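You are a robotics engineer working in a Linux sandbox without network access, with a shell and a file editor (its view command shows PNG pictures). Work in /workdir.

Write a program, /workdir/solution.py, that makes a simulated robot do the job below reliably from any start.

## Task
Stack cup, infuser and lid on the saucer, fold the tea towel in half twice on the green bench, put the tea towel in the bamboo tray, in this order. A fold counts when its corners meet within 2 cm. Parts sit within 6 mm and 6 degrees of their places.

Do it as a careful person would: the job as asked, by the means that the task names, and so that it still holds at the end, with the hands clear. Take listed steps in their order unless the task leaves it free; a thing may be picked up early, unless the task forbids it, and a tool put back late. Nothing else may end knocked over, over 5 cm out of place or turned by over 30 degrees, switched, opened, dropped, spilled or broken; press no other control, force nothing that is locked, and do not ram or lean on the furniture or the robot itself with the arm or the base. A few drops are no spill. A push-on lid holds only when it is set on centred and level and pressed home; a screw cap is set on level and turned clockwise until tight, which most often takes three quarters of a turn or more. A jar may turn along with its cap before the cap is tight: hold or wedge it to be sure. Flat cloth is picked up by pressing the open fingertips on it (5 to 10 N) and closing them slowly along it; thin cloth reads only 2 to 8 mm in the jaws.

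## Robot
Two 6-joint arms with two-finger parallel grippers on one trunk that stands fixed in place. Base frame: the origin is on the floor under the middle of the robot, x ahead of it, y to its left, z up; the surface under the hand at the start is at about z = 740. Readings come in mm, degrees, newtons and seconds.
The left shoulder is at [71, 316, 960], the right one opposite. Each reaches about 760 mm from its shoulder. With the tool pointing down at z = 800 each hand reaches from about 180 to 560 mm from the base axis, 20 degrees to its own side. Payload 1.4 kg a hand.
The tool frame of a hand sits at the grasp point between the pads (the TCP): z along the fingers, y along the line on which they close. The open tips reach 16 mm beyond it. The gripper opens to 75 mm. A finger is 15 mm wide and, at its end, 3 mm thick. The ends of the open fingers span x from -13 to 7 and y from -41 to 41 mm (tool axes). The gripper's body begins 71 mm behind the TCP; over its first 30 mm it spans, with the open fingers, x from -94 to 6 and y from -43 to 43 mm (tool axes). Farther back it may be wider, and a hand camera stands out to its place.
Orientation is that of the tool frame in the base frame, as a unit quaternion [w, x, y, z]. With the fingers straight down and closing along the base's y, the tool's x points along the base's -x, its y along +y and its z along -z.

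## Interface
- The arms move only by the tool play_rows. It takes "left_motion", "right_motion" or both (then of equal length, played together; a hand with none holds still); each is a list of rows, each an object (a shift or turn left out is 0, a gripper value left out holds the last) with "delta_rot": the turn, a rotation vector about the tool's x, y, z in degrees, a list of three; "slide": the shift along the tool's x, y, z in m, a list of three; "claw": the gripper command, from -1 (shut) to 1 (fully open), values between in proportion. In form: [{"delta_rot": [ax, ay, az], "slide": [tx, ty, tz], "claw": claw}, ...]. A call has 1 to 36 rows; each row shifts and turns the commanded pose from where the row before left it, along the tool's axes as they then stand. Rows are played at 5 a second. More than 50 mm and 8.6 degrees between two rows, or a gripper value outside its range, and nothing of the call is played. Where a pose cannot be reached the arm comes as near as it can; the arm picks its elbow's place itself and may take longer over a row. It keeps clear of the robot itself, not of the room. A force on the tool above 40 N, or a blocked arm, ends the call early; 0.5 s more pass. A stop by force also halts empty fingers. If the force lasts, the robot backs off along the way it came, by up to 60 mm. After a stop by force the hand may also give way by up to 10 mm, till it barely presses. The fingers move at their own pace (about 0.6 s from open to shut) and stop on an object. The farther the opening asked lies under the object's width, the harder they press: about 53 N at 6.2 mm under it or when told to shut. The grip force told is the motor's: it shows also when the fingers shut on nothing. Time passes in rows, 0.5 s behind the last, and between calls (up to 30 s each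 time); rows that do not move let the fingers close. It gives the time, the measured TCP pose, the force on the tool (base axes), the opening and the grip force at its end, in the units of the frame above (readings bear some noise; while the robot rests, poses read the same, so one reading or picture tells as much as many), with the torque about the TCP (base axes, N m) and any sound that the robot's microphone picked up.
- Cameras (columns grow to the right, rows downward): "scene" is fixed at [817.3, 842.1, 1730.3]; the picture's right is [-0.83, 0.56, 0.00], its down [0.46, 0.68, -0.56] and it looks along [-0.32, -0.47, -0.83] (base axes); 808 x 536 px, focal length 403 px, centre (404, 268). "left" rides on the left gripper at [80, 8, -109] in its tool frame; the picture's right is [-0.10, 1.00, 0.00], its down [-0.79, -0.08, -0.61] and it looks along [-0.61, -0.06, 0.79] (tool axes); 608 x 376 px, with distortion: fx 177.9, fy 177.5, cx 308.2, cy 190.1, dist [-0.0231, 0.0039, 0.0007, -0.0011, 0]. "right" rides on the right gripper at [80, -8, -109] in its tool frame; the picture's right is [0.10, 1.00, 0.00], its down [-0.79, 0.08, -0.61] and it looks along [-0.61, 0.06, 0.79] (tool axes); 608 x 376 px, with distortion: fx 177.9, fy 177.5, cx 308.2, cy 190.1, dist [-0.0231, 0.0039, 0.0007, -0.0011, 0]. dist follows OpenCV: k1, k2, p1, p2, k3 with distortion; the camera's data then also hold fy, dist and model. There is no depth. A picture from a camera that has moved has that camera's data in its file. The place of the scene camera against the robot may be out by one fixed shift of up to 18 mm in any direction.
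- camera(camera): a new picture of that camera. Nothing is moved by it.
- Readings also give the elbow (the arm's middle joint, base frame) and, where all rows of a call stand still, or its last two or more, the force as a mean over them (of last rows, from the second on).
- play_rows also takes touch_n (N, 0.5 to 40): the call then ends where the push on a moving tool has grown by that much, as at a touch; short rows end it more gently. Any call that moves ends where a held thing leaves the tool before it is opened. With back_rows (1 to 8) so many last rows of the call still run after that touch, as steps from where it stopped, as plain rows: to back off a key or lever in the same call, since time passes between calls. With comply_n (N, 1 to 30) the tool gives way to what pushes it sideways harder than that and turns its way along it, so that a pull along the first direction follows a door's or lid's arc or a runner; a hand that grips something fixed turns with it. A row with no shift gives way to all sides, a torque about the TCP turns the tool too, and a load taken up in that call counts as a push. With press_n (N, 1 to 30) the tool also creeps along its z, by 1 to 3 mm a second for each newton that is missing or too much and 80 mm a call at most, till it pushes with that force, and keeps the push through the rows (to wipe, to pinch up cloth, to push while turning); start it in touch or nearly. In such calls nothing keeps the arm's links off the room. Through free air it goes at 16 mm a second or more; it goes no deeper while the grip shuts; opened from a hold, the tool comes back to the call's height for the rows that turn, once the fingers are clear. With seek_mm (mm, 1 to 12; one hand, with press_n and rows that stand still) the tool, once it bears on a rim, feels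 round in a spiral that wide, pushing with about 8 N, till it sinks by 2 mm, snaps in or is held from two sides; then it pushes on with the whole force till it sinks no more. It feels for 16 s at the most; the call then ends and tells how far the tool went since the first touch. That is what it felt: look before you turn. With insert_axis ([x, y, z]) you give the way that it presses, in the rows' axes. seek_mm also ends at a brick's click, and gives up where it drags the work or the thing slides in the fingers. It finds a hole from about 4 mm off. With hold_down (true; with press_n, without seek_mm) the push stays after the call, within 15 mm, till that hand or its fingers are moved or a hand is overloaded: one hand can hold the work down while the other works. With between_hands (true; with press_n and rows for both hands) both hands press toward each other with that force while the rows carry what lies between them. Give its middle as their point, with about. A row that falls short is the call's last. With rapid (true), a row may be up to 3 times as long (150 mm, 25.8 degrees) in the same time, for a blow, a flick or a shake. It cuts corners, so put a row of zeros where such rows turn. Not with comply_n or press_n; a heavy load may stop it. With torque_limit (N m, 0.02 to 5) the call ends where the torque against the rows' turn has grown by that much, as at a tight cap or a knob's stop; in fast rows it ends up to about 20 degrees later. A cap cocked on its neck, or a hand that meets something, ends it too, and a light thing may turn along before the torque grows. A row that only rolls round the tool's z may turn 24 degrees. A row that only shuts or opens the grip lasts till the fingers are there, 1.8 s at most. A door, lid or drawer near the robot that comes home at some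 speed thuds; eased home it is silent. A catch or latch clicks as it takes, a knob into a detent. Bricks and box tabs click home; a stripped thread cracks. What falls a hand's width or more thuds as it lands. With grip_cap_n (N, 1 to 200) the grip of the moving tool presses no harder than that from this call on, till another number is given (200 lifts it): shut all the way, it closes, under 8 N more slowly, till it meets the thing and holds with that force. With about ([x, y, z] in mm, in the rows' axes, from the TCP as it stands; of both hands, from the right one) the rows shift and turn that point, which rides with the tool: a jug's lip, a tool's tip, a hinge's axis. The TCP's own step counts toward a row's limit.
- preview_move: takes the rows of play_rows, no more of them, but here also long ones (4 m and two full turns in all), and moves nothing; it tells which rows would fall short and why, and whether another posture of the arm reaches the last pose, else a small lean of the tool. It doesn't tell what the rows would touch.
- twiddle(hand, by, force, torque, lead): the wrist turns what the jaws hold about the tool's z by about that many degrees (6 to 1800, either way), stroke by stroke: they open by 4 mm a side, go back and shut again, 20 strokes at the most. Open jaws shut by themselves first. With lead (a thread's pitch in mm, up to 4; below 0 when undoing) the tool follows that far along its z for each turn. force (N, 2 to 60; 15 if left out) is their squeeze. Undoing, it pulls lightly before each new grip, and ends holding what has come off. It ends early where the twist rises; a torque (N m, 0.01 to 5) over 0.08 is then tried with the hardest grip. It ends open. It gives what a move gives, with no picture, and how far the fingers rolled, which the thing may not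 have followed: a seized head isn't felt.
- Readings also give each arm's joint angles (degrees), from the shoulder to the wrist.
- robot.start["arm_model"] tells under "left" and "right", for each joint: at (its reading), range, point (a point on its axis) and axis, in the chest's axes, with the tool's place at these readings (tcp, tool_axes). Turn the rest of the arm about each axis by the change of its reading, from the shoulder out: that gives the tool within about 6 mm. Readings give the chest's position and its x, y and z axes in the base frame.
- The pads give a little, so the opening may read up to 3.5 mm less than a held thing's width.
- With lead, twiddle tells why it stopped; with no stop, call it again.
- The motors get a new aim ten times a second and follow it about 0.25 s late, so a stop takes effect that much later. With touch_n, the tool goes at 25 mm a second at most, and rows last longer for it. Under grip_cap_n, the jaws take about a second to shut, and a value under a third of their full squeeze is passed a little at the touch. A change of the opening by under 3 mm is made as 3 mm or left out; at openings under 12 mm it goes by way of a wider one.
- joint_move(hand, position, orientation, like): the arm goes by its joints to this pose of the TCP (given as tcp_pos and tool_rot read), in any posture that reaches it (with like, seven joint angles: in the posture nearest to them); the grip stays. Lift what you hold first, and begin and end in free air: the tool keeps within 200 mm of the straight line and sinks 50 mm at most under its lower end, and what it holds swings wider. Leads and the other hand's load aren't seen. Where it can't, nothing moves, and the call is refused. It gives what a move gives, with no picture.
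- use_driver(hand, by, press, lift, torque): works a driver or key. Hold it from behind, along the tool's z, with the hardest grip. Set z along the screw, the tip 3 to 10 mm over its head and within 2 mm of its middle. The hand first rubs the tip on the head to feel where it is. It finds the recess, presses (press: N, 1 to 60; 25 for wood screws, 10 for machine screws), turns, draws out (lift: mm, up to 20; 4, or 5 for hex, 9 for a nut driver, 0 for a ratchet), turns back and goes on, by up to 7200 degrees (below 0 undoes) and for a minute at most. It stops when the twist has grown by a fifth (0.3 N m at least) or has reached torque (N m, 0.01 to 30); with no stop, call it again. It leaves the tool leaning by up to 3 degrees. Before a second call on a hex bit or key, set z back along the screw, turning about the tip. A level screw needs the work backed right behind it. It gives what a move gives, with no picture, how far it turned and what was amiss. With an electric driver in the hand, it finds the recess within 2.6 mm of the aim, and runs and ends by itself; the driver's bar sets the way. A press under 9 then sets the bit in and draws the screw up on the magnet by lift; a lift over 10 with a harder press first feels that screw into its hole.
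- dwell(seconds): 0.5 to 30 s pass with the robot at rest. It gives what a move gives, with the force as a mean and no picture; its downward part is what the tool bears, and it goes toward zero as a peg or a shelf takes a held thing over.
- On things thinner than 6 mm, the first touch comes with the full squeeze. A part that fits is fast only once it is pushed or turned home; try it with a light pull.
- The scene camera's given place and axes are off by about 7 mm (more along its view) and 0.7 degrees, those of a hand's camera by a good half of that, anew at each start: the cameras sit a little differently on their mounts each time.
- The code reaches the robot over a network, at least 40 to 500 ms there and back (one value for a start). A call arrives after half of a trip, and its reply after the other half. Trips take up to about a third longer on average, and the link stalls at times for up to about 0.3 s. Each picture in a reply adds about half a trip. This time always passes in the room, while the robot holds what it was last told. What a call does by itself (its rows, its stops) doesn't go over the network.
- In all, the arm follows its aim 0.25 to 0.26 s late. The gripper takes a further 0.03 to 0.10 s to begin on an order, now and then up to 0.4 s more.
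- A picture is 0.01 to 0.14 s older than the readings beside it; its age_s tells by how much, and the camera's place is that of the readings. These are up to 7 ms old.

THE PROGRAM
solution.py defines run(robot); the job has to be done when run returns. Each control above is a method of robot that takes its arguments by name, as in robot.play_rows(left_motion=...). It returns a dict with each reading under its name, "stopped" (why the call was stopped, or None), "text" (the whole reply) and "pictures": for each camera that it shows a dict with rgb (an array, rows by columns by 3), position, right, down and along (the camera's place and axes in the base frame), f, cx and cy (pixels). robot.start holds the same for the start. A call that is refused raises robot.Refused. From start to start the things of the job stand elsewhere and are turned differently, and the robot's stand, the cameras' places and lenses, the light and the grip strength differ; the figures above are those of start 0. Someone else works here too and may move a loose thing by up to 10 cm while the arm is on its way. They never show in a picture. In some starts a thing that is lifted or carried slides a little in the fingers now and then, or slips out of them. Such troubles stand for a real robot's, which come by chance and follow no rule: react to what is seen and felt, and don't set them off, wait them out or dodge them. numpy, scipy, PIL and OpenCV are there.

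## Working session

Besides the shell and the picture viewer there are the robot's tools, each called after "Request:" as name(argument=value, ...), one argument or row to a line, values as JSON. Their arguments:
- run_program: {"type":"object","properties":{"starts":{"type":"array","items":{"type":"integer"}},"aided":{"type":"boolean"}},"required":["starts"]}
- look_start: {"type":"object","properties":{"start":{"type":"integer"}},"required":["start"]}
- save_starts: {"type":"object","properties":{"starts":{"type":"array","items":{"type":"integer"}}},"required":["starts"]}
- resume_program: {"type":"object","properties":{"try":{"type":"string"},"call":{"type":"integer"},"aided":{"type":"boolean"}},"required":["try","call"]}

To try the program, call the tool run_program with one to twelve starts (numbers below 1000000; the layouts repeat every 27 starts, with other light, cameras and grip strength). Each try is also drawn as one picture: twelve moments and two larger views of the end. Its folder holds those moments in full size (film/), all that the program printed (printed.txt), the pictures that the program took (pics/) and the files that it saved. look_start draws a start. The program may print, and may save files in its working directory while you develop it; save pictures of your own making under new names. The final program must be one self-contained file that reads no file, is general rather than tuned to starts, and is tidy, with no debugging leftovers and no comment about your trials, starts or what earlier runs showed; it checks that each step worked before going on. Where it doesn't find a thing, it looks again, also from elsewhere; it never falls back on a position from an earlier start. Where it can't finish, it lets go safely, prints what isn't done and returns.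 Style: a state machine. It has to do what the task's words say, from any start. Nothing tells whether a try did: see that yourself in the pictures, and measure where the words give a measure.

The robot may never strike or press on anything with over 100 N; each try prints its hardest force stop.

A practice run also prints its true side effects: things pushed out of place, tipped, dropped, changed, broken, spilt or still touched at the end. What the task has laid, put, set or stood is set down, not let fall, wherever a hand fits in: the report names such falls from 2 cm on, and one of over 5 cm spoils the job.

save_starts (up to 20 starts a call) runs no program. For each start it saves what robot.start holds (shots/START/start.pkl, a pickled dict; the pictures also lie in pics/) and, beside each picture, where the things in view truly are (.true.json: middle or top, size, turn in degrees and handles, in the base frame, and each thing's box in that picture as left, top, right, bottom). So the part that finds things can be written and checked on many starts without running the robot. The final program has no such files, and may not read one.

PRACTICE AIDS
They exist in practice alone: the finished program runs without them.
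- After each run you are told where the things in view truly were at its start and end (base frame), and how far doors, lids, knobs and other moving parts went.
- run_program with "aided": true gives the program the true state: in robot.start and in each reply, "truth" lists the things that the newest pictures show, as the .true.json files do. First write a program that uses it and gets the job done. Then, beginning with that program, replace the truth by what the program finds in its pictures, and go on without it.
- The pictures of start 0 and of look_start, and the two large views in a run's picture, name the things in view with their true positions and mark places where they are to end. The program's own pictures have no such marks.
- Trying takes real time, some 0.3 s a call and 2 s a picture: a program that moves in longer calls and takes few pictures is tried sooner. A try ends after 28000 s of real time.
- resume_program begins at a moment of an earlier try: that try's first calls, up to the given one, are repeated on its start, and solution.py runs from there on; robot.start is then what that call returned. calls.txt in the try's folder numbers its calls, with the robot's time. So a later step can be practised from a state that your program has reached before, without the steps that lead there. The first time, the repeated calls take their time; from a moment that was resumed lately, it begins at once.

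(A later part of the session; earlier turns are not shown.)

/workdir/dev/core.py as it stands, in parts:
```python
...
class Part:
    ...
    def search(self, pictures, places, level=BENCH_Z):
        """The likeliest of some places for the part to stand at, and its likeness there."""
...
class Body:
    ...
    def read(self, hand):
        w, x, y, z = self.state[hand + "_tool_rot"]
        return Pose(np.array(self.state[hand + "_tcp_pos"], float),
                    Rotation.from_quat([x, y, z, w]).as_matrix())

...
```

Request:
run_program(
  starts=[77,57,76,72,60,67,58,54,55,64,69,78],
  aided=true,
)

```text
start 77: the program ran to its end; ended at 297 s after 256 calls; force stops 0; side effects: none; picture: runs/146_start77/film.png
truly, at the start (base frame, mm): saucer middle [557.0, 174.0, 748.0], turned -101.0 degrees; infuser cup middle [374.0, 231.0, 776.0], turned -69.0 degrees; steel infuser middle [737.0, 51.0, 769.0], turned -79.0 degrees; cup lid middle [531.0, 325.0, 755.0], turned 115.0 degrees; tea towel middle [510.0, -145.0, 741.0], its own corners [[355.0, -372.0, 741.0], [666.0, -374.0, 741.0], [667.0, 84.0, 741.0], [353.0, 83.0, 743.0]], 100% lying open; green bench top [645.0, -150.0, 740.0], turned -90.0 degrees; linen tray top [495.0, -520.0, 745.0], turned -90.0 degrees; bamboo tray middle [495.0, -520.0, 755.0], turned -90.0 degrees
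truly, at the end (base frame, mm): saucer middle [557.0, 174.0, 748.0], turned -101.0 degrees; infuser cup middle [571.0, 181.0, 781.0], turned 23.0 degrees; steel infuser middle [558.0, 174.0, 802.0], turned -88.0 degrees; cup lid middle [557.0, 174.0, 840.0], turned 98.0 degrees; tea towel middle [444.0, -104.0, 746.0], its own corners [[501.0, -227.0, 741.0], [502.0, -233.0, 741.0], [575.0, -164.0, 741.0], [432.0, -125.0, 741.0]], 32% lying open; green bench top [645.0, -150.0, 740.0], turned -90.0 degrees; linen tray top [495.0, -520.0, 745.0], turned -90.0 degrees; bamboo tray middle [495.0, -520.0, 755.0], turned -90.0 degrees
VARIANT 
check_fold: the towel does not lie folded
check_fold: the towel does not lie folded
check_fold: the towel does not lie folded
check_fold: the towel does not lie folded
done: stack the tea set
not done: fold the towel twice
not done: put the towel in the tray

start 57: the program ran to its end; ended at 275 s after 228 calls; force stops 0; side effects: none; picture: runs/146_start57/film.png
truly, at the start (base frame, mm): saucer middle [475.0, 334.0, 748.0], turned -93.0 degrees; infuser cup middle [268.0, 405.0, 776.0], turned 66.0 degrees; steel infuser middle [715.0, 350.0, 769.0], turned -149.0 degrees; cup lid middle [452.0, 471.0, 755.0], turned 133.0 degrees; tea towel middle [471.0, 16.0, 741.0], its own corners [[325.0, -216.0, 741.0], [636.0, -207.0, 741.0], [619.0, 250.0, 741.0], [305.0, 238.0, 743.0]], 99% lying open; green bench top [545.0, 0.0, 740.0], turned -90.0 degrees; linen tray top [395.0, -370.0, 745.0], turned -90.0 degrees; bamboo tray middle [395.0, -370.0, 755.0], turned -90.0 degrees
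truly, at the end (base frame, mm): saucer middle [475.0, 334.0, 748.0], turned -93.0 degrees; infuser cup middle [483.0, 347.0, 781.0], turned 59.0 degrees; steel infuser middle [475.0, 333.0, 802.0], turned -163.0 degrees; cup lid middle [475.0, 333.0, 840.0], turned 114.0 degrees; tea towel middle [379.0, -334.0, 755.0], its own corners [[511.0, -298.0, 746.0], [511.0, -301.0, 748.0], [399.0, -189.0, 741.0], [384.0, -257.0, 741.0]], 32% lying open; green bench top [545.0, 0.0, 740.0], turned -90.0 degrees; linen tray top [395.0, -370.0, 745.0], turned -90.0 degrees; bamboo tray middle [395.0, -370.0, 755.0], turned -90.0 degrees
VARIANT 
check_fold: the towel does not lie folded
done: stack the tea set
done: fold the towel twice
done: put the towel in the tray

start 76: the program ran to its end; ended at 258 s after 243 calls; force stops 0; side effects: none; picture: runs/146_start76/film.png
truly, at the start (base frame, mm): saucer middle [382.0, 490.0, 748.0], turned 90.0 degrees; infuser cup middle [291.0, 305.0, 776.0], turned 139.0 degrees; steel infuser middle [534.0, 354.0, 769.0], turned 4.0 degrees; cup lid middle [660.0, 500.0, 755.0], turned 4.0 degrees; tea towel middle [459.0, 31.0, 741.0], its own corners [[253.0, -151.0, 741.0], [554.0, -229.0, 741.0], [668.0, 214.0, 741.0], [363.0, 291.0, 743.0]], 99% lying open; green bench top [545.0, 0.0, 740.0], turned -90.0 degrees; linen tray top [395.0, -370.0, 745.0], turned -90.0 degrees; bamboo tray middle [395.0, -370.0, 755.0], turned -90.0 degrees
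truly, at the end (base frame, mm): saucer middle [382.0, 490.0, 748.0], turned 90.0 degrees; infuser cup middle [367.0, 489.0, 781.0], turned -171.0 degrees; steel infuser middle [381.0, 491.0, 802.0], turned 25.0 degrees; cup lid middle [381.0, 492.0, 840.0], turned 17.0 degrees; tea towel middle [389.0, -358.0, 748.0], its own corners [[494.0, -283.0, 746.0], [489.0, -276.0, 751.0], [495.0, -275.0, 749.0], [495.0, -276.0, 747.0]], 26% lying open; green bench top [545.0, 0.0, 740.0], turned -90.0 degrees; linen tray top [395.0, -370.0, 745.0], turned -90.0 degrees; bamboo tray middle [395.0, -370.0, 755.0], turned -90.0 degrees
VARIANT 
done: stack the tea set
done: fold the towel twice
done: put the towel in the tray

start 72: the program ran to its end; ended at 354 s after 272 calls; force stops 0; side effects: none; picture: runs/146_start72/film.png
truly, at the start (base frame, mm): saucer middle [483.0, 215.0, 748.0], turned 9.0 degrees; infuser cup middle [241.0, 248.0, 776.0], turned -17.0 degrees; steel infuser middle [700.0, 361.0, 769.0], turned -157.0 degrees; cup lid middle [716.0, 233.0, 755.0], turned 120.0 degrees; tea towel middle [397.0, -108.0, 741.0], its own corners [[253.0, -341.0, 741.0], [563.0, -330.0, 741.0], [544.0, 128.0, 741.0], [230.0, 113.0, 743.0]], 99% lying open; green bench top [545.0, -100.0, 740.0], turned -90.0 degrees; linen tray top [395.0, -470.0, 745.0], turned -90.0 degrees; bamboo tray middle [395.0, -470.0, 755.0], turned -90.0 degrees
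truly, at the end (base frame, mm): saucer middle [483.0, 215.0, 748.0], turned 9.0 degrees; infuser cup middle [497.0, 206.0, 781.0], turned -30.0 degrees; steel infuser middle [486.0, 213.0, 802.0], turned -175.0 degrees; cup lid middle [487.0, 213.0, 840.0], turned 130.0 degrees; tea towel middle [395.0, -473.0, 750.0], its own corners [[498.0, -390.0, 746.0], [501.0, -401.0, 751.0], [503.0, -398.0, 749.0], [500.0, -397.0, 747.0]], 24% lying open; green bench top [545.0, -100.0, 740.0], turned -90.0 degrees; linen tray top [395.0, -470.0, 745.0], turned -90.0 degrees; bamboo tray middle [395.0, -470.0, 755.0], turned -90.0 degrees
VARIANT 
done: stack the tea set
done: fold the towel twice
done: put the towel in the tray

start 60: the program ran to its end; ended at 287 s after 299 calls; force stops 0; side effects: none; picture: runs/146_start60/film.png
truly, at the start (base frame, mm): saucer middle [333.0, 410.0, 748.0], turned 154.0 degrees; infuser cup middle [327.0, 246.0, 776.0], turned -26.0 degrees; steel infuser middle [656.0, 260.0, 769.0], turned 69.0 degrees; cup lid middle [628.0, 418.0, 755.0], turned 18.0 degrees; tea towel middle [429.0, -55.0, 741.0], its own corners [[280.0, -285.0, 741.0], [591.0, -280.0, 741.0], [580.0, 178.0, 741.0], [266.0, 169.0, 743.0]], 98% lying open; green bench top [545.0, -50.0, 740.0], turned -90.0 degrees; linen tray top [395.0, -420.0, 745.0], turned -90.0 degrees
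truly, at the end (base frame, mm): saucer middle [333.0, 410.0, 748.0], turned 154.0 degrees; infuser cup middle [347.0, 411.0, 781.0], turned 3.0 degrees; steel infuser middle [335.0, 410.0, 802.0], turned 130.0 degrees; cup lid middle [334.0, 410.0, 840.0], turned 32.0 degrees; tea towel middle [393.0, -411.0, 749.0], its own corners [[498.0, -335.0, 746.0], [493.0, -333.0, 751.0], [503.0, -329.0, 749.0], [499.0, -330.0, 747.0]], 25% lying open; green bench top [545.0, -50.0, 740.0], turned -90.0 degrees; linen tray top [395.0, -420.0, 745.0], turned -90.0 degrees; bamboo tray middle [395.0, -420.0, 755.0], turned -90.0 degrees
VARIANT 
done: stack the tea set
done: fold the towel twice
done: put the towel in the tray

start 67: the program ran to its end; ended at 325 s after 313 calls; force stops 0; side effects: none; picture: runs/146_start67/film.png
truly, at the start (base frame, mm): saucer middle [356.0, 435.0, 748.0], turned 92.0 degrees; infuser cup middle [320.0, 268.0, 776.0], turned -38.0 degrees; steel infuser middle [668.0, 305.0, 769.0], turned 46.0 degrees; cup lid middle [548.0, 328.0, 755.0], turned 97.0 degrees; tea towel middle [490.0, -48.0, 741.0], its own corners [[363.0, -291.0, 741.0], [672.0, -257.0, 741.0], [619.0, 198.0, 741.0], [307.0, 160.0, 743.0]], 99% lying open; green bench top [595.0, -50.0, 740.0], turned -90.0 degrees; linen tray top [445.0, -420.0, 745.0], turned -90.0 degrees
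truly, at the end (base frame, mm): saucer middle [356.0, 435.0, 748.0], turned 92.0 degrees; infuser cup middle [371.0, 435.0, 781.0], turned 2.0 degrees; steel infuser middle [357.0, 435.0, 802.0], turned 71.0 degrees; cup lid middle [357.0, 436.0, 840.0], turned 118.0 degrees; tea towel middle [449.0, -423.0, 751.0], its own corners [[563.0, -370.0, 746.0], [569.0, -374.0, 751.0], [574.0, -373.0, 749.0], [570.0, -371.0, 748.0]], 25% lying open; green bench top [595.0, -50.0, 740.0], turned -90.0 degrees; linen tray top [445.0, -420.0, 745.0], turned -90.0 degrees; bamboo tray middle [445.0, -420.0, 755.0], turned -90.0 degrees
VARIANT 
done: stack the tea set
done: fold the towel twice
done: put the towel in the tray

start 58: the program ran to its end; ended at 299 s after 358 calls; force stops 0; side effects: none; picture: runs/146_start58/film.png
truly, at the start (base frame, mm): saucer middle [438.0, 134.0, 748.0], turned 90.0 degrees; infuser cup middle [281.0, 247.0, 776.0], turned 86.0 degrees; steel infuser middle [660.0, 63.0, 769.0], turned 37.0 degrees; cup lid middle [560.0, 215.0, 755.0], turned -119.0 degrees; tea towel middle [385.0, -203.0, 741.0], its own corners [[236.0, -434.0, 741.0], [547.0, -428.0, 741.0], [536.0, 30.0, 741.0], [222.0, 21.0, 743.0]], 98% lying open; green bench top [545.0, -200.0, 740.0], turned -90.0 degrees; linen tray top [395.0, -570.0, 745.0], turned -90.0 degrees
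truly, at the end (base frame, mm): saucer middle [438.0, 134.0, 748.0], turned 90.0 degrees; infuser cup middle [437.0, 149.0, 781.0], turned 95.0 degrees; steel infuser middle [438.0, 133.0, 802.0], turned 55.0 degrees; cup lid middle [438.0, 133.0, 840.0], turned -132.0 degrees; tea towel middle [398.0, -548.0, 749.0], its own corners [[505.0, -478.0, 746.0], [507.0, -491.0, 751.0], [513.0, -472.0, 750.0], [510.0, -472.0, 748.0]], 27% lying open; green bench top [545.0, -200.0, 740.0], turned -90.0 degrees; linen tray top [395.0, -570.0, 745.0], turned -90.0 degrees; bamboo tray middle [395.0, -570.0, 755.0], turned -90.0 degrees
VARIANT 
seat_part: the arm stopped (stopped in row 7 (left hand): the held thing left the tool; the commanded pose is now the measured one)
second_fold: the pinch did not take the towel well
done: stack the tea set
done: fold the towel twice
done: put the towel in the tray

start 54: the program ran to its end; ended at 350 s after 301 calls; force stops 0; side effects: none; picture: runs/146_start54/film.png
truly, at the start (base frame, mm): saucer middle [477.0, 398.0, 748.0], turned -87.0 degrees; infuser cup middle [308.0, 425.0, 776.0], turned 109.0 degrees; steel infuser middle [432.0, 558.0, 769.0], turned 110.0 degrees; cup lid middle [693.0, 327.0, 755.0], turned -67.0 degrees; tea towel middle [421.0, 46.0, 741.0], its own corners [[256.0, -173.0, 741.0], [566.0, -190.0, 741.0], [589.0, 267.0, 741.0], [275.0, 281.0, 743.0]], 99% lying open; green bench top [595.0, 50.0, 740.0], turned -90.0 degrees; linen tray top [445.0, -320.0, 745.0], turned -90.0 degrees; bamboo tray middle [445.0, -320.0, 755.0], turned -90.0 degrees
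truly, at the end (base frame, mm): saucer middle [477.0, 398.0, 748.0], turned -87.0 degrees; infuser cup middle [474.0, 411.0, 781.0], turned 102.0 degrees; steel infuser middle [478.0, 398.0, 802.0], turned 89.0 degrees; cup lid middle [478.0, 398.0, 840.0], turned -56.0 degrees; tea towel middle [445.0, -310.0, 749.0], its own corners [[555.0, -243.0, 746.0], [550.0, -235.0, 751.0], [558.0, -234.0, 749.0], [555.0, -235.0, 748.0]], 26% lying open; green bench top [595.0, 50.0, 740.0], turned -90.0 degrees; linen tray top [445.0, -320.0, 745.0], turned -90.0 degrees; bamboo tray middle [445.0, -320.0, 755.0], turned -90.0 degrees
VARIANT 
take_part: the cup is not where it was
done: stack the tea set
done: fold the towel twice
done: put the towel in the tray

start 55: the program ran to its end; ended at 356 s after 345 calls; force stops 0; side effects: none; picture: runs/146_start55/film.png
truly, at the start (base frame, mm): saucer middle [372.0, 409.0, 748.0], turned 120.0 degrees; infuser cup middle [217.0, 299.0, 776.0], turned 70.0 degrees; steel infuser middle [336.0, 251.0, 769.0], turned 128.0 degrees; cup lid middle [661.0, 382.0, 755.0], turned 94.0 degrees; tea towel middle [337.0, -52.0, 741.0], its own corners [[176.0, -274.0, 741.0], [487.0, -285.0, 741.0], [500.0, 172.0, 741.0], [186.0, 180.0, 743.0]], 99% lying open; green bench top [495.0, -50.0, 740.0], turned -90.0 degrees; linen tray top [345.0, -420.0, 745.0], turned -90.0 degrees
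truly, at the end (base frame, mm): saucer middle [372.0, 409.0, 748.0], turned 120.0 degrees; infuser cup middle [378.0, 425.0, 781.0], turned 60.0 degrees; steel infuser middle [368.0, 412.0, 802.0], turned 159.0 degrees; cup lid middle [369.0, 411.0, 840.0], turned 106.0 degrees; tea towel middle [348.0, -421.0, 751.0], its own corners [[461.0, -366.0, 746.0], [465.0, -366.0, 751.0], [472.0, -369.0, 749.0], [470.0, -368.0, 748.0]], 23% lying open; green bench top [495.0, -50.0, 740.0], turned -90.0 degrees; linen tray top [345.0, -420.0, 745.0], turned -90.0 degrees; bamboo tray middle [345.0, -420.0, 755.0], turned -90.0 degrees
VARIANT 
done: stack the tea set
done: fold the towel twice
done: put the towel in the tray

start 64: the program ran to its end; ended at 310 s after 253 calls; force stops 0; side effects: none; picture: runs/146_start64/film.png
truly, at the start (base frame, mm): saucer middle [479.0, 338.0, 748.0], turned -84.0 degrees; infuser cup middle [338.0, 399.0, 776.0], turned -90.0 degrees; steel infuser middle [713.0, 211.0, 769.0], turned -85.0 degrees; cup lid middle [514.0, 471.0, 755.0], turned -59.0 degrees; tea towel middle [443.0, 15.0, 741.0], its own corners [[304.0, -222.0, 741.0], [614.0, -203.0, 741.0], [584.0, 254.0, 741.0], [271.0, 232.0, 743.0]], 99% lying open; green bench top [595.0, 0.0, 740.0], turned -90.0 degrees; linen tray top [445.0, -370.0, 745.0], turned -90.0 degrees
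truly, at the end (base frame, mm): saucer middle [479.0, 338.0, 748.0], turned -84.0 degrees; infuser cup middle [476.0, 324.0, 781.0], turned -103.0 degrees; steel infuser middle [480.0, 339.0, 802.0], turned -72.0 degrees; cup lid middle [480.0, 339.0, 840.0], turned -74.0 degrees; tea towel middle [443.0, -359.0, 749.0], its own corners [[548.0, -286.0, 746.0], [546.0, -280.0, 750.0], [552.0, -278.0, 748.0], [548.0, -278.0, 746.0]], 25% lying open; green bench top [595.0, 0.0, 740.0], turned -90.0 degrees; linen tray top [445.0, -370.0, 745.0], turned -90.0 degrees; bamboo tray middle [445.0, -370.0, 755.0], turned -90.0 degrees
VARIANT 
done: stack the tea set
done: fold the towel twice
done: put the towel in the tray

start 69: the program ran to its end; ended at 258 s after 284 calls; force stops 0; side effects: none; picture: runs/146_start69/film.png
truly, at the start (base frame, mm): saucer middle [374.0, 298.0, 748.0], turned -28.0 degrees; infuser cup middle [215.0, 325.0, 776.0], turned -73.0 degrees; steel infuser middle [579.0, 139.0, 769.0], turned 62.0 degrees; cup lid middle [489.0, 474.0, 755.0], turned -133.0 degrees; tea towel middle [341.0, -21.0, 741.0], its own corners [[203.0, -258.0, 741.0], [513.0, -238.0, 741.0], [481.0, 219.0, 741.0], [168.0, 195.0, 743.0]], 99% lying open; green bench top [495.0, -50.0, 740.0], turned -90.0 degrees; linen tray top [345.0, -420.0, 745.0], turned -90.0 degrees
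truly, at the end (base frame, mm): saucer middle [374.0, 298.0, 748.0], turned -29.0 degrees; infuser cup middle [382.0, 286.0, 781.0], turned -56.0 degrees; steel infuser middle [374.0, 299.0, 802.0], turned 79.0 degrees; cup lid middle [374.0, 299.0, 840.0], turned -156.0 degrees; tea towel middle [340.0, -414.0, 752.0], its own corners [[441.0, -345.0, 746.0], [441.0, -341.0, 750.0], [451.0, -334.0, 748.0], [451.0, -340.0, 747.0]], 24% lying open; green bench top [495.0, -50.0, 740.0], turned -90.0 degrees; linen tray top [345.0, -420.0, 745.0], turned -90.0 degrees; bamboo tray middle [345.0, -420.0, 755.0], turned -90.0 degrees
VARIANT 
done: stack the tea set
done: fold the towel twice
done: put the towel in the tray

start 78: the program ran to its end; ended at 340 s after 354 calls; force stops 0; side effects: none; picture: runs/146_start78/film.png
truly, at the start (base frame, mm): saucer middle [469.0, 238.0, 748.0], turned -87.0 degrees; infuser cup middle [326.0, 282.0, 776.0], turned -116.0 degrees; steel infuser middle [615.0, 227.0, 769.0], turned -52.0 degrees; cup lid middle [602.0, 385.0, 755.0], turned 53.0 degrees; tea towel middle [445.0, -90.0, 741.0], its own corners [[290.0, -316.0, 741.0], [601.0, -319.0, 741.0], [602.0, 138.0, 741.0], [288.0, 138.0, 743.0]], 100% lying open; green bench top [595.0, -100.0, 740.0], turned -90.0 degrees; linen tray top [445.0, -470.0, 745.0], turned -90.0 degrees
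truly, at the end (base frame, mm): saucer middle [469.0, 239.0, 748.0], turned -83.0 degrees; infuser cup middle [460.0, 228.0, 781.0], turned -133.0 degrees; steel infuser middle [469.0, 238.0, 802.0], turned -53.0 degrees; cup lid middle [469.0, 238.0, 840.0], turned 33.0 degrees; tea towel middle [448.0, -471.0, 751.0], its own corners [[556.0, -397.0, 746.0], [550.0, -400.0, 751.0], [558.0, -399.0, 749.0], [560.0, -395.0, 748.0]], 24% lying open; green bench top [595.0, -100.0, 740.0], turned -90.0 degrees; linen tray top [445.0, -470.0, 745.0], turned -90.0 degrees; bamboo tray middle [445.0, -470.0, 755.0], turned -90.0 degrees
VARIANT 
seat_part: the arm stopped (stopped in row 7 (left hand): the held thing left the tool; the commanded pose is now the measured one)
seat_part: the cup has shifted in the grip
no free way for the cup
take_part: the lid is not where it was
done: stack the tea set
done: fold the towel twice
done: put the towel in the tray
```

```bash
cd /workdir; for d in runs/146_*; do echo "== $d"; grep -E '!FOUND [12]|TUCK|!END|PINCHED|hang|EMPTY' $d/notes.txt | sed -E 's/\[\[.*\]\] at.*//; s/ at \[\[.*//; s/\[[0-9]+,-?[0-9]+\] yaw [-0-9.]+//' | cut -c1-130 | head -12; done 2>&1
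```

```text
== runs/146_start54
[157 176] PINCHED [2.0,2.0] [7.1,-6.1] 38.50  d[312,315] w[422,415] || err [[0,-5],[-2,3],[0,-1],[2,2]] top 758.0
[159 182] hang [2.0,2.0]
[211 232] !FOUND 1  d[319,317] w[228,223] || HALF [3,5,2] [2,10,1] yaw -13.8
[244 273] PINCHED [4.0,4.6] [-9.1,12.6] 29.89  d[296,289] w[220,219] || HALF [-2,6,1] [5,10,1] yaw -11.0
[246 278] hang [4.0,4.6]
[257 292] !FOUND 2  d[159,152] w[229,240] || GAP 19.2 
[277 318] !FOUND 2  d[226,223] w[176,173] || GAP 19.5 
[294 345] !END || GAP 10.7 
[300 348] !FOUND 2  d[232,198] w[168,154] || GAP 10.7 
== runs/146_start55
[195 194] PINCHED [2.2,2.2] [4.6,1.2] 40.91  d[318,318] w[415,420] || err [[-2,2],[1,1],[1,0],[0,1]] top 758.0
[201 200] hang [2.2,2.2]
[253 243] !FOUND 1  d[319,319] w[232,234] || HALF [0,10,2] [-2,9,2] yaw -26.5
[288 286] PINCHED [4.0,3.4] [-1.0,4.9] 30.23  d[296,290] w[222,218] || HALF [-2,10,1] [3,10,1] yaw -25.2
[290 290] hang [3.7,3.4]
[301 305] !FOUND 2  d[157,155] w[227,232] || GAP 13.2 
[320 328] !FOUND 2  d[224,228] w[160,160] || GAP 12.6 
[338 353] !END || GAP 11.8 
[344 355] !FOUND 2  d[233,228] w[147,147] || GAP 11.8 
== runs/146_start57
[117 136] PINCHED [2.6,2.2] [9.2,-5.3] 41.61  d[316,315] w[418,420] || err [[-2,0],[-1,1],[1,1],[3,3]] top 758.0
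[119 142] hang [2.2,2.2]
[139 167] !FOUND 1  d[319,316] w[227,230] || HALF [4,-3,1] [1,17,3] yaw -13.1
[163 196] PINCHED [3.3,2.6] [-0.2,-0.0] 22.07  d[316,284] w[216,231] || HALF [14,-6,1] [-15,2,3] yaw -13.6
[165 201] hang [3.3,2.6]
[176 216] !FOUND 2  d[232,206] w[240,247] || [[479,-164,741],[483,-169,743],[558,-85,741],[410,-63,741]] top 769.0
[182 219] !FOUND 2  d[152,171] w[234,265] || [[479,-164,741],[483,-169,743],[558,-86,741],[410,-63,741]] top 769.0
[203 244] !FOUND 2  d[219,248] w[153,154] || [[515,-43,741],[516,-37,742],[447,41,741],[408,-103,741]] top 769.0
[221 271] !END || [[509,-294,746],[509,-297,748],[397,-186,741],[382,-254,741]] top 793.0
[227 273] !FOUND 2  d[227,180] w[248,254] || [[509,-294,746],[509,-297,748],[397,-186,741],[382,-254,741]] top 793.0
== runs/146_start58
[177 142] PINCHED [1.8,1.8] [3.1,-7.2] 43.46  d[317,319] w[409,417] || err [[-2,4],[-2,1],[2,-2],[-1,-3]] top 758.0
[190 148] hang [1.8,1.8]
[242 183] !FOUND 1  d[322,316] w[230,222] || HALF [2,5,2] [2,7,1] yaw -32.3
[260 203] PINCHED [0.0,2.0] [-28.0,-7.0] 17.67  d[294,317] w[223,222] || HALF [1,4,2] [1,8,2] yaw -34.4
[268 212] !FOUND 1  d[310,317] w[226,224] || HALF [1,6,2] [1,8,2] yaw -32.3
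[299 237] PINCHED [2.8,2.8] [-1.4,-1.7] 24.84  d[297,289] w[222,218] || HALF [-1,5,2] [2,7,1] yaw -32.0
[301 240] hang [2.6,2.8]
[312 254] !FOUND 2  d[159,155] w[221,239] || GAP 15.1 
[332 274] !FOUND 2  d[225,229] w[175,177] || GAP 14.7 
[351 297] !END || GAP 19.9 
[357 299] !FOUND 2  d[234,237] w[123,139] || GAP 19.9 
== runs/146_start60
[137 125] PINCHED [2.0,1.7] [3.4,-0.9] 39.92  d[317,317] w[417,418] || err [[-2,0],[-2,-1],[1,-2],[1,1]] top 757.0
[139 130] hang [2.0,1.7]
[191 170] !FOUND 1  d[319,320] w[228,226] || HALF [0,6,2] [-1,7,2] yaw -13.8
[241 221] PINCHED [3.6,4.2] [-4.6,11.0] 31.46  d[295,290] w[220,218] || HALF [-2,6,1] [1,7,1] yaw -11.7
[243 224] hang [3.4,4.2]
[254 239] !FOUND 2  d[158,157] w[224,240] || GAP 18.4 
[274 260] !FOUND 2  d[230,227] w[178,175] || GAP 17.8 
[292 284] !END || GAP 11.0 
[298 286] !FOUND 2  d[226,238] w[149,139] || GAP 11.0 
== runs/146_start64
[124 148] PINCHED [2.2,2.2] [4.2,-1.7] 43.04  d[313,314] w[417,417] || err [[1,1],[-3,2],[0,0],[4,2]] top 757.0
[126 155] hang [2.2,2.2]
[178 207] !FOUND 1  d[319,317] w[228,220] || HALF [2,6,2] [1,9,2] yaw -14.5
[195 230] PINCHED [4.1,4.8] [-5.4,9.6] 30.43  d[294,288] w[222,219] || HALF [-2,7,1] [3,12,2] yaw -12.9
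[197 235] hang [3.3,4.4]
[208 251] !FOUND 2  d[161,151] w[223,221] || GAP 16.7 
[229 278] !FOUND 2  d[227,220] w[173,180] || GAP 15.8 
[246 305] !END || GAP 9.2 
[252 308] !FOUND 2  d[196,182] w[143,141] || GAP 9.2 
== runs/146_start67
[170 165] PINCHED [2.3,2.5] [2.3,-3.9] 40.04  d[316,318] w[415,422] || err [[-2,1],[0,1],[3,2],[2,1]] top 758.0
[172 170] hang [2.3,2.0]
[220 210] !FOUND 1  d[316,319] w[230,231] || HALF [1,8,2] [-1,7,2] yaw -14.7
[253 250] PINCHED [4.2,4.9] [-1.1,9.3] 31.45  d[295,289] w[220,221] || HALF [-3,9,1] [1,9,2] yaw -13.3
[255 254] hang [3.6,4.9]
[266 268] !FOUND 2  d[160,153] w[227,233] || GAP 14.5 
[287 291] !FOUND 2  d[222,225] w[157,162] || GAP 13.9 
[306 321] !END || GAP 11.8 
[312 324] !FOUND 2  d[235,226] w[169,149] || GAP 11.8 
== runs/146_start69
[140 123] PINCHED [2.2,2.5] [6.1,-6.4] 40.03  d[317,320] w[418,417] || err [[-1,-1],[0,4],[3,-1],[-1,1]] top 758.0
[153 129] hang [2.2,2.2]
[208 169] !FOUND 1  d[319,318] w[229,237] || HALF [1,10,2] [-2,9,2] yaw -32.9
[226 194] PINCHED [2.5,2.8] [3.3,-1.7] 28.08  d[299,288] w[219,215] || HALF [-1,10,1] [5,13,1] yaw -31.3
[228 198] hang [1.9,2.8]
[239 211] !FOUND 2  d[160,155] w[245,247] || GAP 17.6 
[260 234] !FOUND 2  d[228,225] w[160,160] || GAP 15.9 
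[277 255] !END || GAP 15.0 
[283 257] !FOUND 2  d[223,224] w[156,132] || GAP 15.0 
== runs/146_start72
[143 178] PINCHED [2.5,2.3] [1.3,-2.2] 41.93  d[317,318] w[412,417] || err [[-3,3],[-2,0],[1,-2],[0,-1]] top 758.0
[145 184] hang [2.5,2.2]
[197 240] !FOUND 1  d[318,320] w[227,228] || HALF [0,8,2] [-2,6,2] yaw -14.3
[215 262] PINCHED [2.9,3.4] [18.4,-6.3] 28.16  d[298,292] w[221,223] || HALF [-1,8,1] [1,7,2] yaw -16.0
[217 267] hang [2.9,3.1]
[228 289] !FOUND 2  d[158,161] w[220,237] || GAP 13.8 
[247 317] !FOUND 2  d[229,230] w[162,154] || GAP 13.1 
[265 347] !END || GAP 12.4 
[271 351] !FOUND 2  d[228,234] w[150,142] || GAP 12.4 
== runs/146_start76
[115 120] PINCHED [1.9,2.2] [8.9,-8.5] 41.30  d[310,314] w[419,416] || err [[0,-4],[-6,6],[1,1],[4,1]] top 758.0
[117 126] hang [1.9,2.2]
[168 166] !FOUND 1  d[322,316] w[228,224] || HALF [-3,9,1] [-3,7,2] yaw -14.1
[185 190] PINCHED [3.8,3.0] [2.6,3.4] 32.62  d[293,286] w[223,223] || HALF [-2,9,1] [0,7,2] yaw -14.1
[187 194] hang [3.5,3.0]
[198 209] !FOUND 2  d[161,156] w[224,229] || GAP 14.9 
[218 230] !FOUND 2  d[235,228] w[178,176] || GAP 14.1 
[236 254] !END || GAP 9.9 
[242 257] !FOUND 2  d[232,228] w[174,162] || GAP 9.9 
== runs/146_start77
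[144 174] PINCHED [1.9,2.4] [8.5,-6.2] 37.58  d[318,316] w[422,417] || err [[-3,-2],[0,1],[1,-1],[1,2]] top 758.0
[164 190] hang [1.9,2.4]
[200 230] !FOUND 1  d[322,319] w[229,231] || HALF [-4,6,1] [-4,6,2] yaw -14.0
[224 263] PINCHED [3.8,2.4] [7.9,11.8] 30.95  d[302,287] w[217,217] || HALF [17,-3,1] [-2,6,2] yaw -14.1
[226 268] hang [3.6,2.4]
[237 283] !FOUND 2  d[233,173] w[232,280] || [[503,-230,741],[504,-236,741],[577,-167,741],[434,-128,741]] top 767.0
[243 287] !FOUND 2  d[220,179] w[230,285] || [[503,-230,741],[504,-236,741],[577,-167,741],[434,-128,741]] top 767.0
[249 291] !FOUND 2  d[235,174] w[229,286] || [[503,-230,741],[504,-236,741],[577,-167,741],[434,-128,741]] top 767.0
[255 295] !FOUND 2  d[244,170] w[229,289] || [[503,-230,741],[504,-236,741],[577,-167,741],[434,-128,741]] top 767.0
== runs/146_start78
[198 186] PINCHED [1.9,2.2] [5.3,-1.9] 41.57  d[316,314] w[417,421] || err [[-1,-1],[-1,0],[0,1],[3,1]] top 758.0
[211 193] hang [1.9,2.2]
[271 240] !FOUND 1  d[323,317] w[229,229] || HALF [-5,11,2] [-6,4,2] yaw -31.6
[298 274] PINCHED [3.5,4.5] [7.6,0.6] 30.32  d[295,294] w[222,224] || HALF [-8,11,2] [-5,5,2] yaw -31.7
[300 278] hang [3.5,4.2]
[311 292] !FOUND 2  d[157,158] w[226,233] || GAP 14.7 
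[330 314] !FOUND 2  d[224,225] w[160,160] || GAP 14.7 
[347 337] !END || GAP 11.6 
[353 339] !FOUND 2  d[205,230] w[167,164] || GAP 11.6 
```

View /workdir/runs/146_start77/film.png

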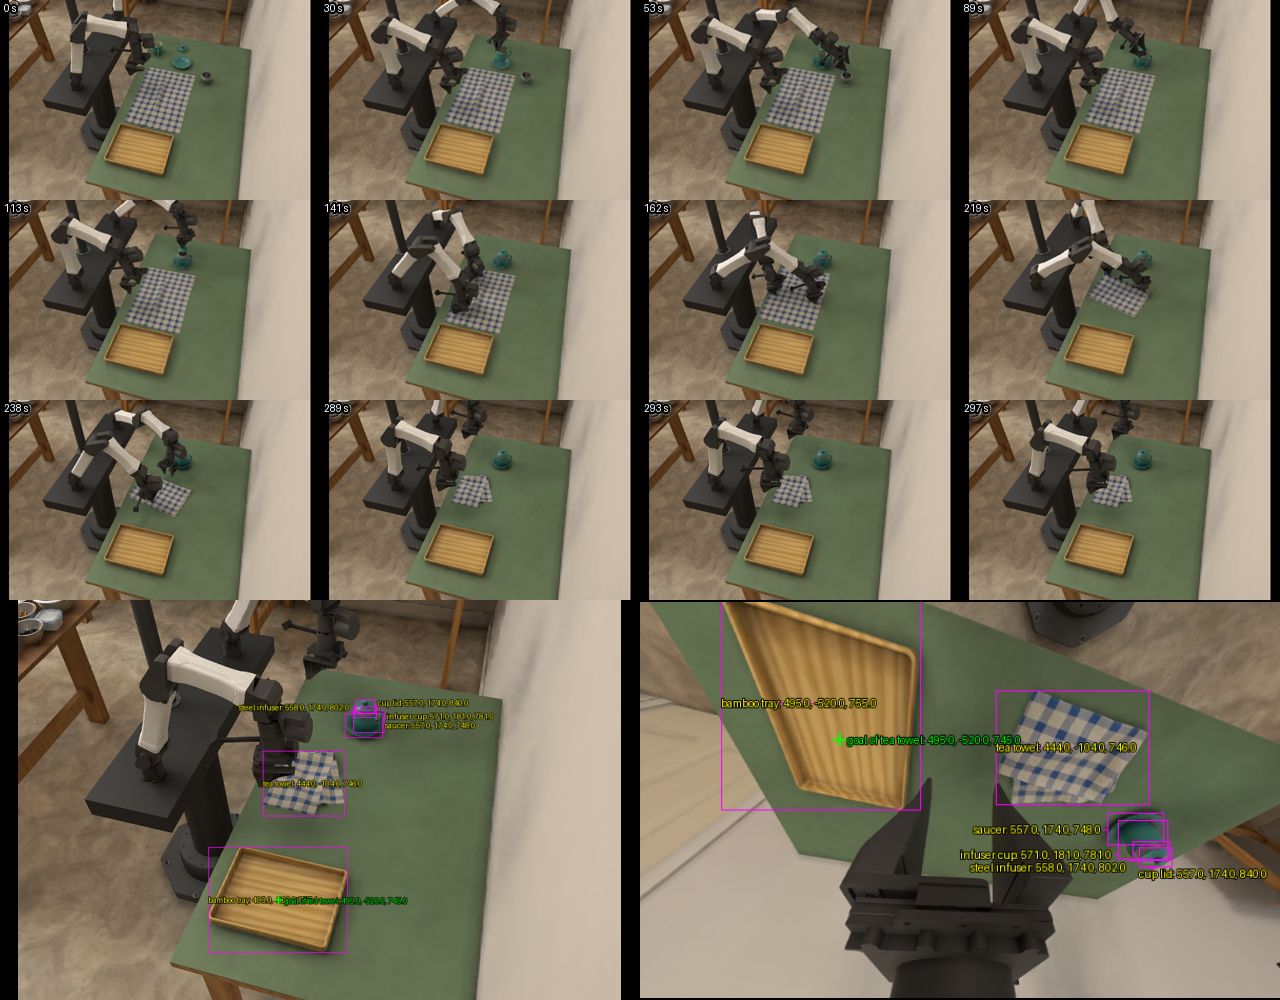

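```bash
cd /workdir; for s in 77 57; do echo == $s; sed -n '/state first_fold/,/FOUND 2/p' runs/146_start$s/notes.txt | grep -v station | cut -c1-170; done; for d in runs/146_*; do echo "$d: $(grep -o 'ledge [^[]*' $d/notes.txt | sed 's/ledge //' | awk '{printf "%.0f/%.0f ",$1,$2}') $(grep '!FOUND 1' $d/notes.txt | sed 's/.*||//; s/yaw.*//' | head -1)";echo "    $(grep -o 'corner [^[]*' $d/notes.txt | sed 's/corner //' | tr '\n' ' ')"; done
```

```text
== 77
[129 146] state first_fold
[134 152] towel [473,-137] yaw -0.3 d[316,317] w[458,456] || err [[-1,-1],[0,0],[0,1],[-1,1]] top 743.0
[140 162] pressed [0.6,-0.7,3.4] [4.3,1.7,2.9]
[144 174] PINCHED [1.9,2.4] [8.5,-6.2] 37.58 [480,-138] yaw 0.8 d[318,316] w[422,417] || err [[-3,-2],[0,1],[1,-1],[1,2]] top 758.0
[144 174] way -15 0 0 0
[145 174] way -15 0 0 25
[146 174] way -15 0 25 0
[147 174] way -15 0 0 50
[148 174] way -15 0 25 25
[149 174] way -15 0 50 0
[150 174] way -15 12 0 0
[151 174] way -21 0 0 50
[152 174] way -15 0 25 50
[153 174] way -15 0 50 25
[154 174] way -15 12 0 25
[155 174] way -15 12 25 0
[156 174] way -21 0 25 50
[157 174] way -15 0 50 50
[158 174] way -15 0 75 25
[159 174] way -15 12 0 50
[160 174] way -15 12 25 25
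[161 174] way -15 12 50 0
[162 174] way -15 24 0 0
[163 174] easing 75.00 [518.7,-24.8,0.0] {'left': 24, 'right': 0} [-4.9,21.6,25.2,21.6,21.6,21.6,21.6,21.6,21.6,-0.0,-0.0] [-6.2,-6.8,-3.4,-0.0,-3.4,-0.0,-0.0,-0.0,-6.8,-
[164 190] hang [1.9,2.4]
[175 207] ledge 1.49 3.77 [387.0,-25.2,763.8] [634.7,-82.4,763.3]
[179 210] ledge 2.21 4.42 [388.7,-20.2,763.4] [635.3,-79.3,762.9]
[183 214] ledge 1.91 4.19 [389.0,-18.6,763.5] [634.4,-80.2,763.3]
[187 217] ledge 2.07 4.41 [389.8,-16.8,764.2] [635.3,-79.5,763.9]
[191 220] ledge 4.11 4.08 [391.1,-12.6,764.5] [635.4,-79.3,763.7]
[195 227] state find_towel
[200 230] tray [498,-522] yaw 0.1 d[298,298] w[222,222]
[200 230] towel [490,-124] yaw -13.7 d[322,319] w[229,231] || HALF [-4,6,1] [-4,6,2] yaw -14.0 at [[310,-199,741],[617,-275,741]] top 752.0
[200 230] !FOUND 1 [490,-124] yaw -13.7 d[322,319] w[229,231] || HALF [-4,6,1] [-4,6,2] yaw -14.0 at [[310,-199,741],[617,-275,741]] top 752.0
[201 230] state check_fold
[201 230] state second_fold
[206 237] towel [488,-125] yaw -13.6 d[325,325] w[220,221] || HALF [-4,6,1] [-4,6,2] yaw -14.0 at [[310,-199,741],[617,-276,741]] top 752.0
[206 237] side left -4.02 [515.5,-18.9,740.0]
[206 237] side right -3.86 [461.5,-231.6,740.0]
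[212 246] pressed [0.3,-0.1,-1.5] [0.7,1.8,0.6]
[213 246] corner -1.95 [461.6,-233.5,740.9] 0.41 -0.26 12.50 12.90
[219 254] pressed [-0.4,-0.6,-1.4] [0.3,2.4,-0.1]
[220 254] corner 0.42 [460.6,-234.2,740.1] 0.02 -0.37 11.40 11.60
[224 263] PINCHED [3.8,2.4] [7.9,11.8] 30.95 [488,-125] yaw -14.4 d[302,287] w[217,217] || HALF [17,-3,1] [-2,6,2] yaw -14.1 at [[314,-194,741],[603,-271,741]] top 768.0
[225 263] easing 180.00 [357.3,-127.2,0.0] {'left': 0, 'right': 0} [-0.8,-0.0,18.2,10.9,14.5,28.9,35.9,35.9,35.9] [5.1,0.0,10.6,3.6,14.1,27.9,34.6,34.6,34.6]
[226 268] hang [3.6,2.4]
[232 279] state find_towel
[237 283] tray [498,-523] yaw 0.2 d[298,298] w[222,222]
[237 283] towel [450,-108] yaw 6.1 d[233,173] w[232,280] || err [[-156,-5],[76,2],[-56,206],[-81,126]] top 767.0
[237 283] !FOUND 2 [450,-108] yaw 6.1 d[233,173] w[232,280] || [[503,-230,741],[504,-236,741],[577,-167,741],[434,-128,741]] top 767.0
== 57
[102 110] state first_fold
[107 115] towel [470,20] yaw 1.9 d[309,306] w[460,461] || err [[1,-2],[-2,-2],[-2,2],[7,3]] top 752.0
[113 124] pressed [0.7,-0.3,3.6] [7.0,2.1,4.3]
[117 136] PINCHED [2.6,2.2] [9.2,-5.3] 41.61 [479,21] yaw 3.7 d[316,315] w[418,420] || err [[-2,0],[-1,1],[1,1],[3,3]] top 758.0
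[117 136] way -15 0 0 0
[118 136] easing 75.00 [448.2,40.0,0.0] {'left': 0, 'right': 0} [-5.8,-0.1,10.8,-0.1,-0.1,-0.1,-0.1,-0.1,-0.1,-0.1,-0.1] [-11.3,-16.2,-0.1,-0.1,-0.1,-0.1,-0.1,-0.1,-0.1,-
[119 142] hang [2.2,2.2]
[130 158] ledge 1.37 10.84 [317.1,41.1,764.0] [562.7,-18.2,763.0]
[134 164] state find_towel
[139 167] tray [393,-367] yaw 0.0 d[298,298] w[224,223]
[139 167] towel [419,-58] yaw -14.1 d[319,316] w[227,230] || HALF [4,-3,1] [1,17,3] yaw -13.1 at [[238,-126,741],[545,-208,741]] top 759.0
[139 167] !FOUND 1 [419,-58] yaw -14.1 d[319,316] w[227,230] || HALF [4,-3,1] [1,17,3] yaw -13.1 at [[238,-126,741],[545,-208,741]] top 759.0
[140 167] state check_fold
[140 167] state second_fold
[145 172] towel [418,-57] yaw -13.9 d[321,322] w[226,226] || HALF [4,-3,1] [1,17,3] yaw -13.1 at [[238,-126,741],[545,-208,741]] top 759.0
[145 172] side left -3.26 [445.1,51.9,740.0]
[145 172] side right -4.03 [393.3,-166.7,740.0]
[151 181] pressed [0.0,-0.1,0.4] [-0.6,1.6,1.0]
[152 181] corner -1.84 [391.6,-169.0,741.4] -0.13 0.21 12.30 10.50
[158 188] pressed [0.0,-0.3,0.3] [-1.0,0.0,0.5]
[159 188] corner 0.61 [390.6,-172.1,740.7] 0.09 -0.19 13.70 10.00
[163 196] PINCHED [3.3,2.6] [-0.2,-0.0] 22.07 [420,-57] yaw -12.7 d[316,284] w[216,231] || HALF [14,-6,1] [-15,2,3] yaw -13.6 at [[243,-122,741],[548,-199,741]] top 761.0
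[164 196] easing 180.00 [339.0,-60.5,0.0] {'left': 0, 'right': 0} [-4.2,-0.1,11.0,3.6,14.7,29.3,36.5,36.5,36.5] [5.3,0.1,3.6,3.6,14.2,28.0,34.7,34.7,31.4]
[165 201] hang [3.3,2.6]
[171 212] state find_towel
[176 216] tray [393,-367] yaw 0.0 d[299,299] w[224,223]
[176 216] towel [440,-46] yaw 2.9 d[232,206] w[240,247] || err [[-150,-9],[78,6],[-21,168],[-78,129]] top 769.0
[176 216] !FOUND 2 [440,-46] yaw 2.9 d[232,206] w[240,247] || [[479,-164,741],[483,-169,743],[558,-85,741],[410,-63,741]] top 769.0
runs/146_start54: -1/1 -1/-0 -0/0 -0/2 0/2 1/1 1/5 2/6 2/6   HALF [3,5,2] [2,10,1] 
    1.49  1.39  -1.59  0.04  
runs/146_start55: -1/-3 -1/-4 -1/-4 -0/-1 1/0 1/2 2/2 4/3 7/6   HALF [0,10,2] [-2,9,2] 
    2.26  -1.53  2.00  0.48  
runs/146_start57: 1/11   HALF [4,-3,1] [1,17,3] 
    -1.84  0.61  
runs/146_start58: -4/-2 -4/-2 -4/-2 -2/-0 -1/2 0/3 1/3 2/3 2/6   HALF [2,5,2] [2,7,1] 
    -0.77  -1.33  2.22  0.62  
runs/146_start60: 1/0 1/1 1/-0 1/0 2/2 1/2 2/2 3/4 4/5   HALF [0,6,2] [-1,7,2] 
    -1.02  1.75  1.73  -1.58  1.59  -0.94  
runs/146_start64: 1/2 1/3 1/3 1/2 1/2 1/3 1/2 2/3 4/8   HALF [2,6,2] [1,9,2] 
    0.25  
runs/146_start67: 1/3 1/2 1/3 1/2 2/2 2/2 4/4 6/7   HALF [1,8,2] [-1,7,2] 
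    -2.36  1.99  1.97  -0.98  
runs/146_start69: -2/-4 -4/-3 -3/-3 -2/-3 -0/-0 1/1 1/1 3/1 4/3 7/7   HALF [1,10,2] [-2,9,2] 
    -0.17  
runs/146_start72: 1/-2 1/-2 0/-2 1/-1 1/2 1/2 1/2 2/2 5/4   HALF [0,8,2] [-2,6,2] 
    -0.00  
runs/146_start76: -1/2 -0/2 -0/2 0/2 1/1 1/2 1/2 5/2 5/4   HALF [-3,9,1] [-3,7,2] 
    -0.28  
runs/146_start77: 1/4 2/4 2/4 2/4 4/4   HALF [-4,6,1] [-4,6,2] 
    -1.95  0.42  
runs/146_start78: -2/2 -2/-1 -2/-1 -2/-1 -1/-0 -0/0 1/2 1/3 1/3 4/3 7/3   HALF [-5,11,2] [-6,4,2] 
    1.11  1.47  0.34  
```

```bash
cat /tmp/g.py; cat /tmp/f.py
```

```text
# g RUNS cams calls/tags cols : whole pictures (hand cams flipped), first N matches per run
import sys,glob;sys.path.insert(0,'/workdir/dev')
from tutil import *
ims=[]
for run in sys.argv[1].split(','):
    d=pickle.load(open(sorted(glob.glob(f'/workdir/runs/{run}*/data.pkl'),key=len)[0],'rb'));n=0
    for p in d['pics']:
        sel=sys.argv[3].split(',')
        if p['cam'][0] not in sys.argv[2] or not (p['tag'] in sel or str(p['call']) in sel): continue
        n+=1
        if len(sys.argv)>5 and n>int(sys.argv[5]): break
        im=np.clip(np.array(p['rgb'])*1.25,0,255).astype(np.uint8)
        im=im[::-1,::-1][30:350,90:520] if p['cam']!='scene' else im[130:450,190:620]
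        im=np.ascontiguousarray(im)
        cv2.putText(im,f"{run} {p['cam'][0]}{p['call']} {p['tag']}",(5,14),0,.45,(255,255,0),1);ims.append(im)
grid(ims,int(sys.argv[4]))
# f RUNS cams tags cols : full (flipped) hand pictures, scene crops
import sys,glob;sys.path.insert(0,'/workdir/dev')
from tutil import *
ims=[]
for run in sys.argv[1].split(','):
    d=pickle.load(open(sorted(glob.glob(f'/workdir/runs/{run}*/data.pkl'),key=len)[0],'rb'))
    for p in d['pics']:
        if p['cam'][0] not in sys.argv[2] or p['tag'] not in sys.argv[3].split(','): continue
        im=np.clip(np.array(p['rgb'])*1.3,0,255).astype(np.uint8);t=tr(p['truth']).get('tea towel') if p['truth'] else None
        c=Picture(p,campose(p)).project(np.array([t['centre']]))[0].astype(int) if t else np.array([300,188])
        w,h=(72,54) if p['cam']=='scene' else (140,105) if p['cam']=='right' else (92,69)
        c=np.clip(c,0,[im.shape[1],im.shape[0]])
        im=np.pad(im,((200,200),(200,200),(0,0)))[c[1]+200-h:c[1]+200+h,c[0]+200-w:c[0]+200+w]
        if p['cam']!='scene': im=im[::-1,::-1]
        im=cv2.resize(np.ascontiguousarray(im),(300,225),interpolation=cv2.INTER_CUBIC)
        cv2.putText(im,f"{run} {p['cam'][0]}{p['call']} {p['tag']}",(5,14),0,.45,(255,255,0),1);ims.append(im)
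grid(ims,int(sys.argv[4]))
```

```bash
cd /workdir; python3 /tmp/g.py 146_start77,146_start57 r 220,222,223,159,161,162,129,130 3
```

```text
(no output)
```

View /tmp/a.png

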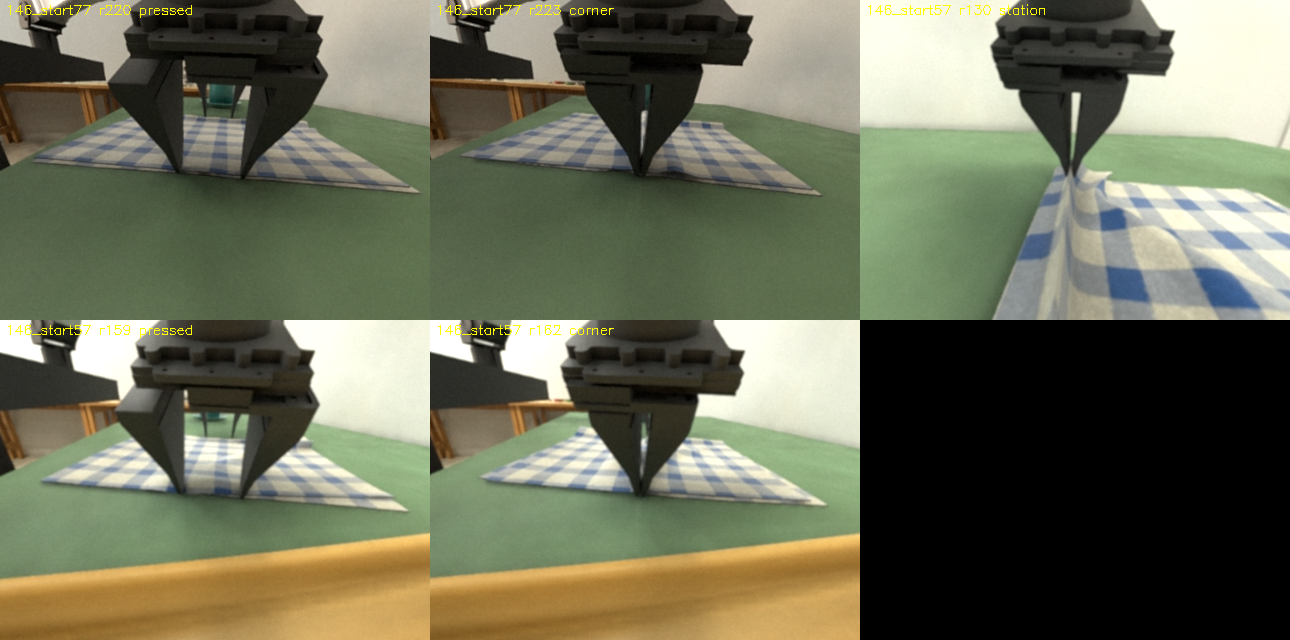

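```bash
cd /workdir; cat > /tmp/p2.py <<'E'
import sys,glob,re,numpy as np
for run in sys.argv[1].split(','):
  for d in sorted(glob.glob(f'/workdir/runs/{run}_*')):
    try: N=open(d+'/notes.txt').read().split('\n')
    except: continue
    half=None;cor=None;pr=None;out=[];led=None
    for l in N:
        w=l.split()
        if len(w)<3: continue
        if w[2]=='ledge': led=w[3:5]
        if w[2]=='!FOUND' and w[3]=='1':
            m=re.search(r'HALF (\S+) (\S+)',l);half=m.groups() if m else None
        if w[2]=='pressed': pr=w[-1]
        if w[2]=='corner': cor=(w[3],w[6],w[8],w[4].split(',')[2][:-1])
        if w[2]=='!EMPTY': out.append('EMPTY')
        if w[2]=='PINCHED' and half:
            m=re.search(r'HALF (\S+) (\S+)',l);dd=re.search(r' d\[\S+',l).group(0)
            out.append(f"{half[0]}{half[1]} L{led} off/M/F/z {'/'.join(cor)} w{w[3]} o{w[4]}{dd} -> {m.group(1)+m.group(2) if m else ''}")
        if w[2]=='!FOUND' and w[3]=='2':
            m=re.search(r'GAP (\S+) (\S+)',l);out.append('GAP '+(m.group(1) if m else 'BAD'));break
    print(d[14:].replace('_start','.'),' | '.join(out).replace("'",''))
E
python3 /tmp/p2.py 138,139,144,146
```

```text
Traceback (most recent call last):
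  File "/tmp/p2.py", line 14, in <module>
    if w[2]=='corner': cor=(w[3],w[6],w[8],w[4].split(',')[2][:-1])
                                 ~^^^
IndexError: list index out of range
```

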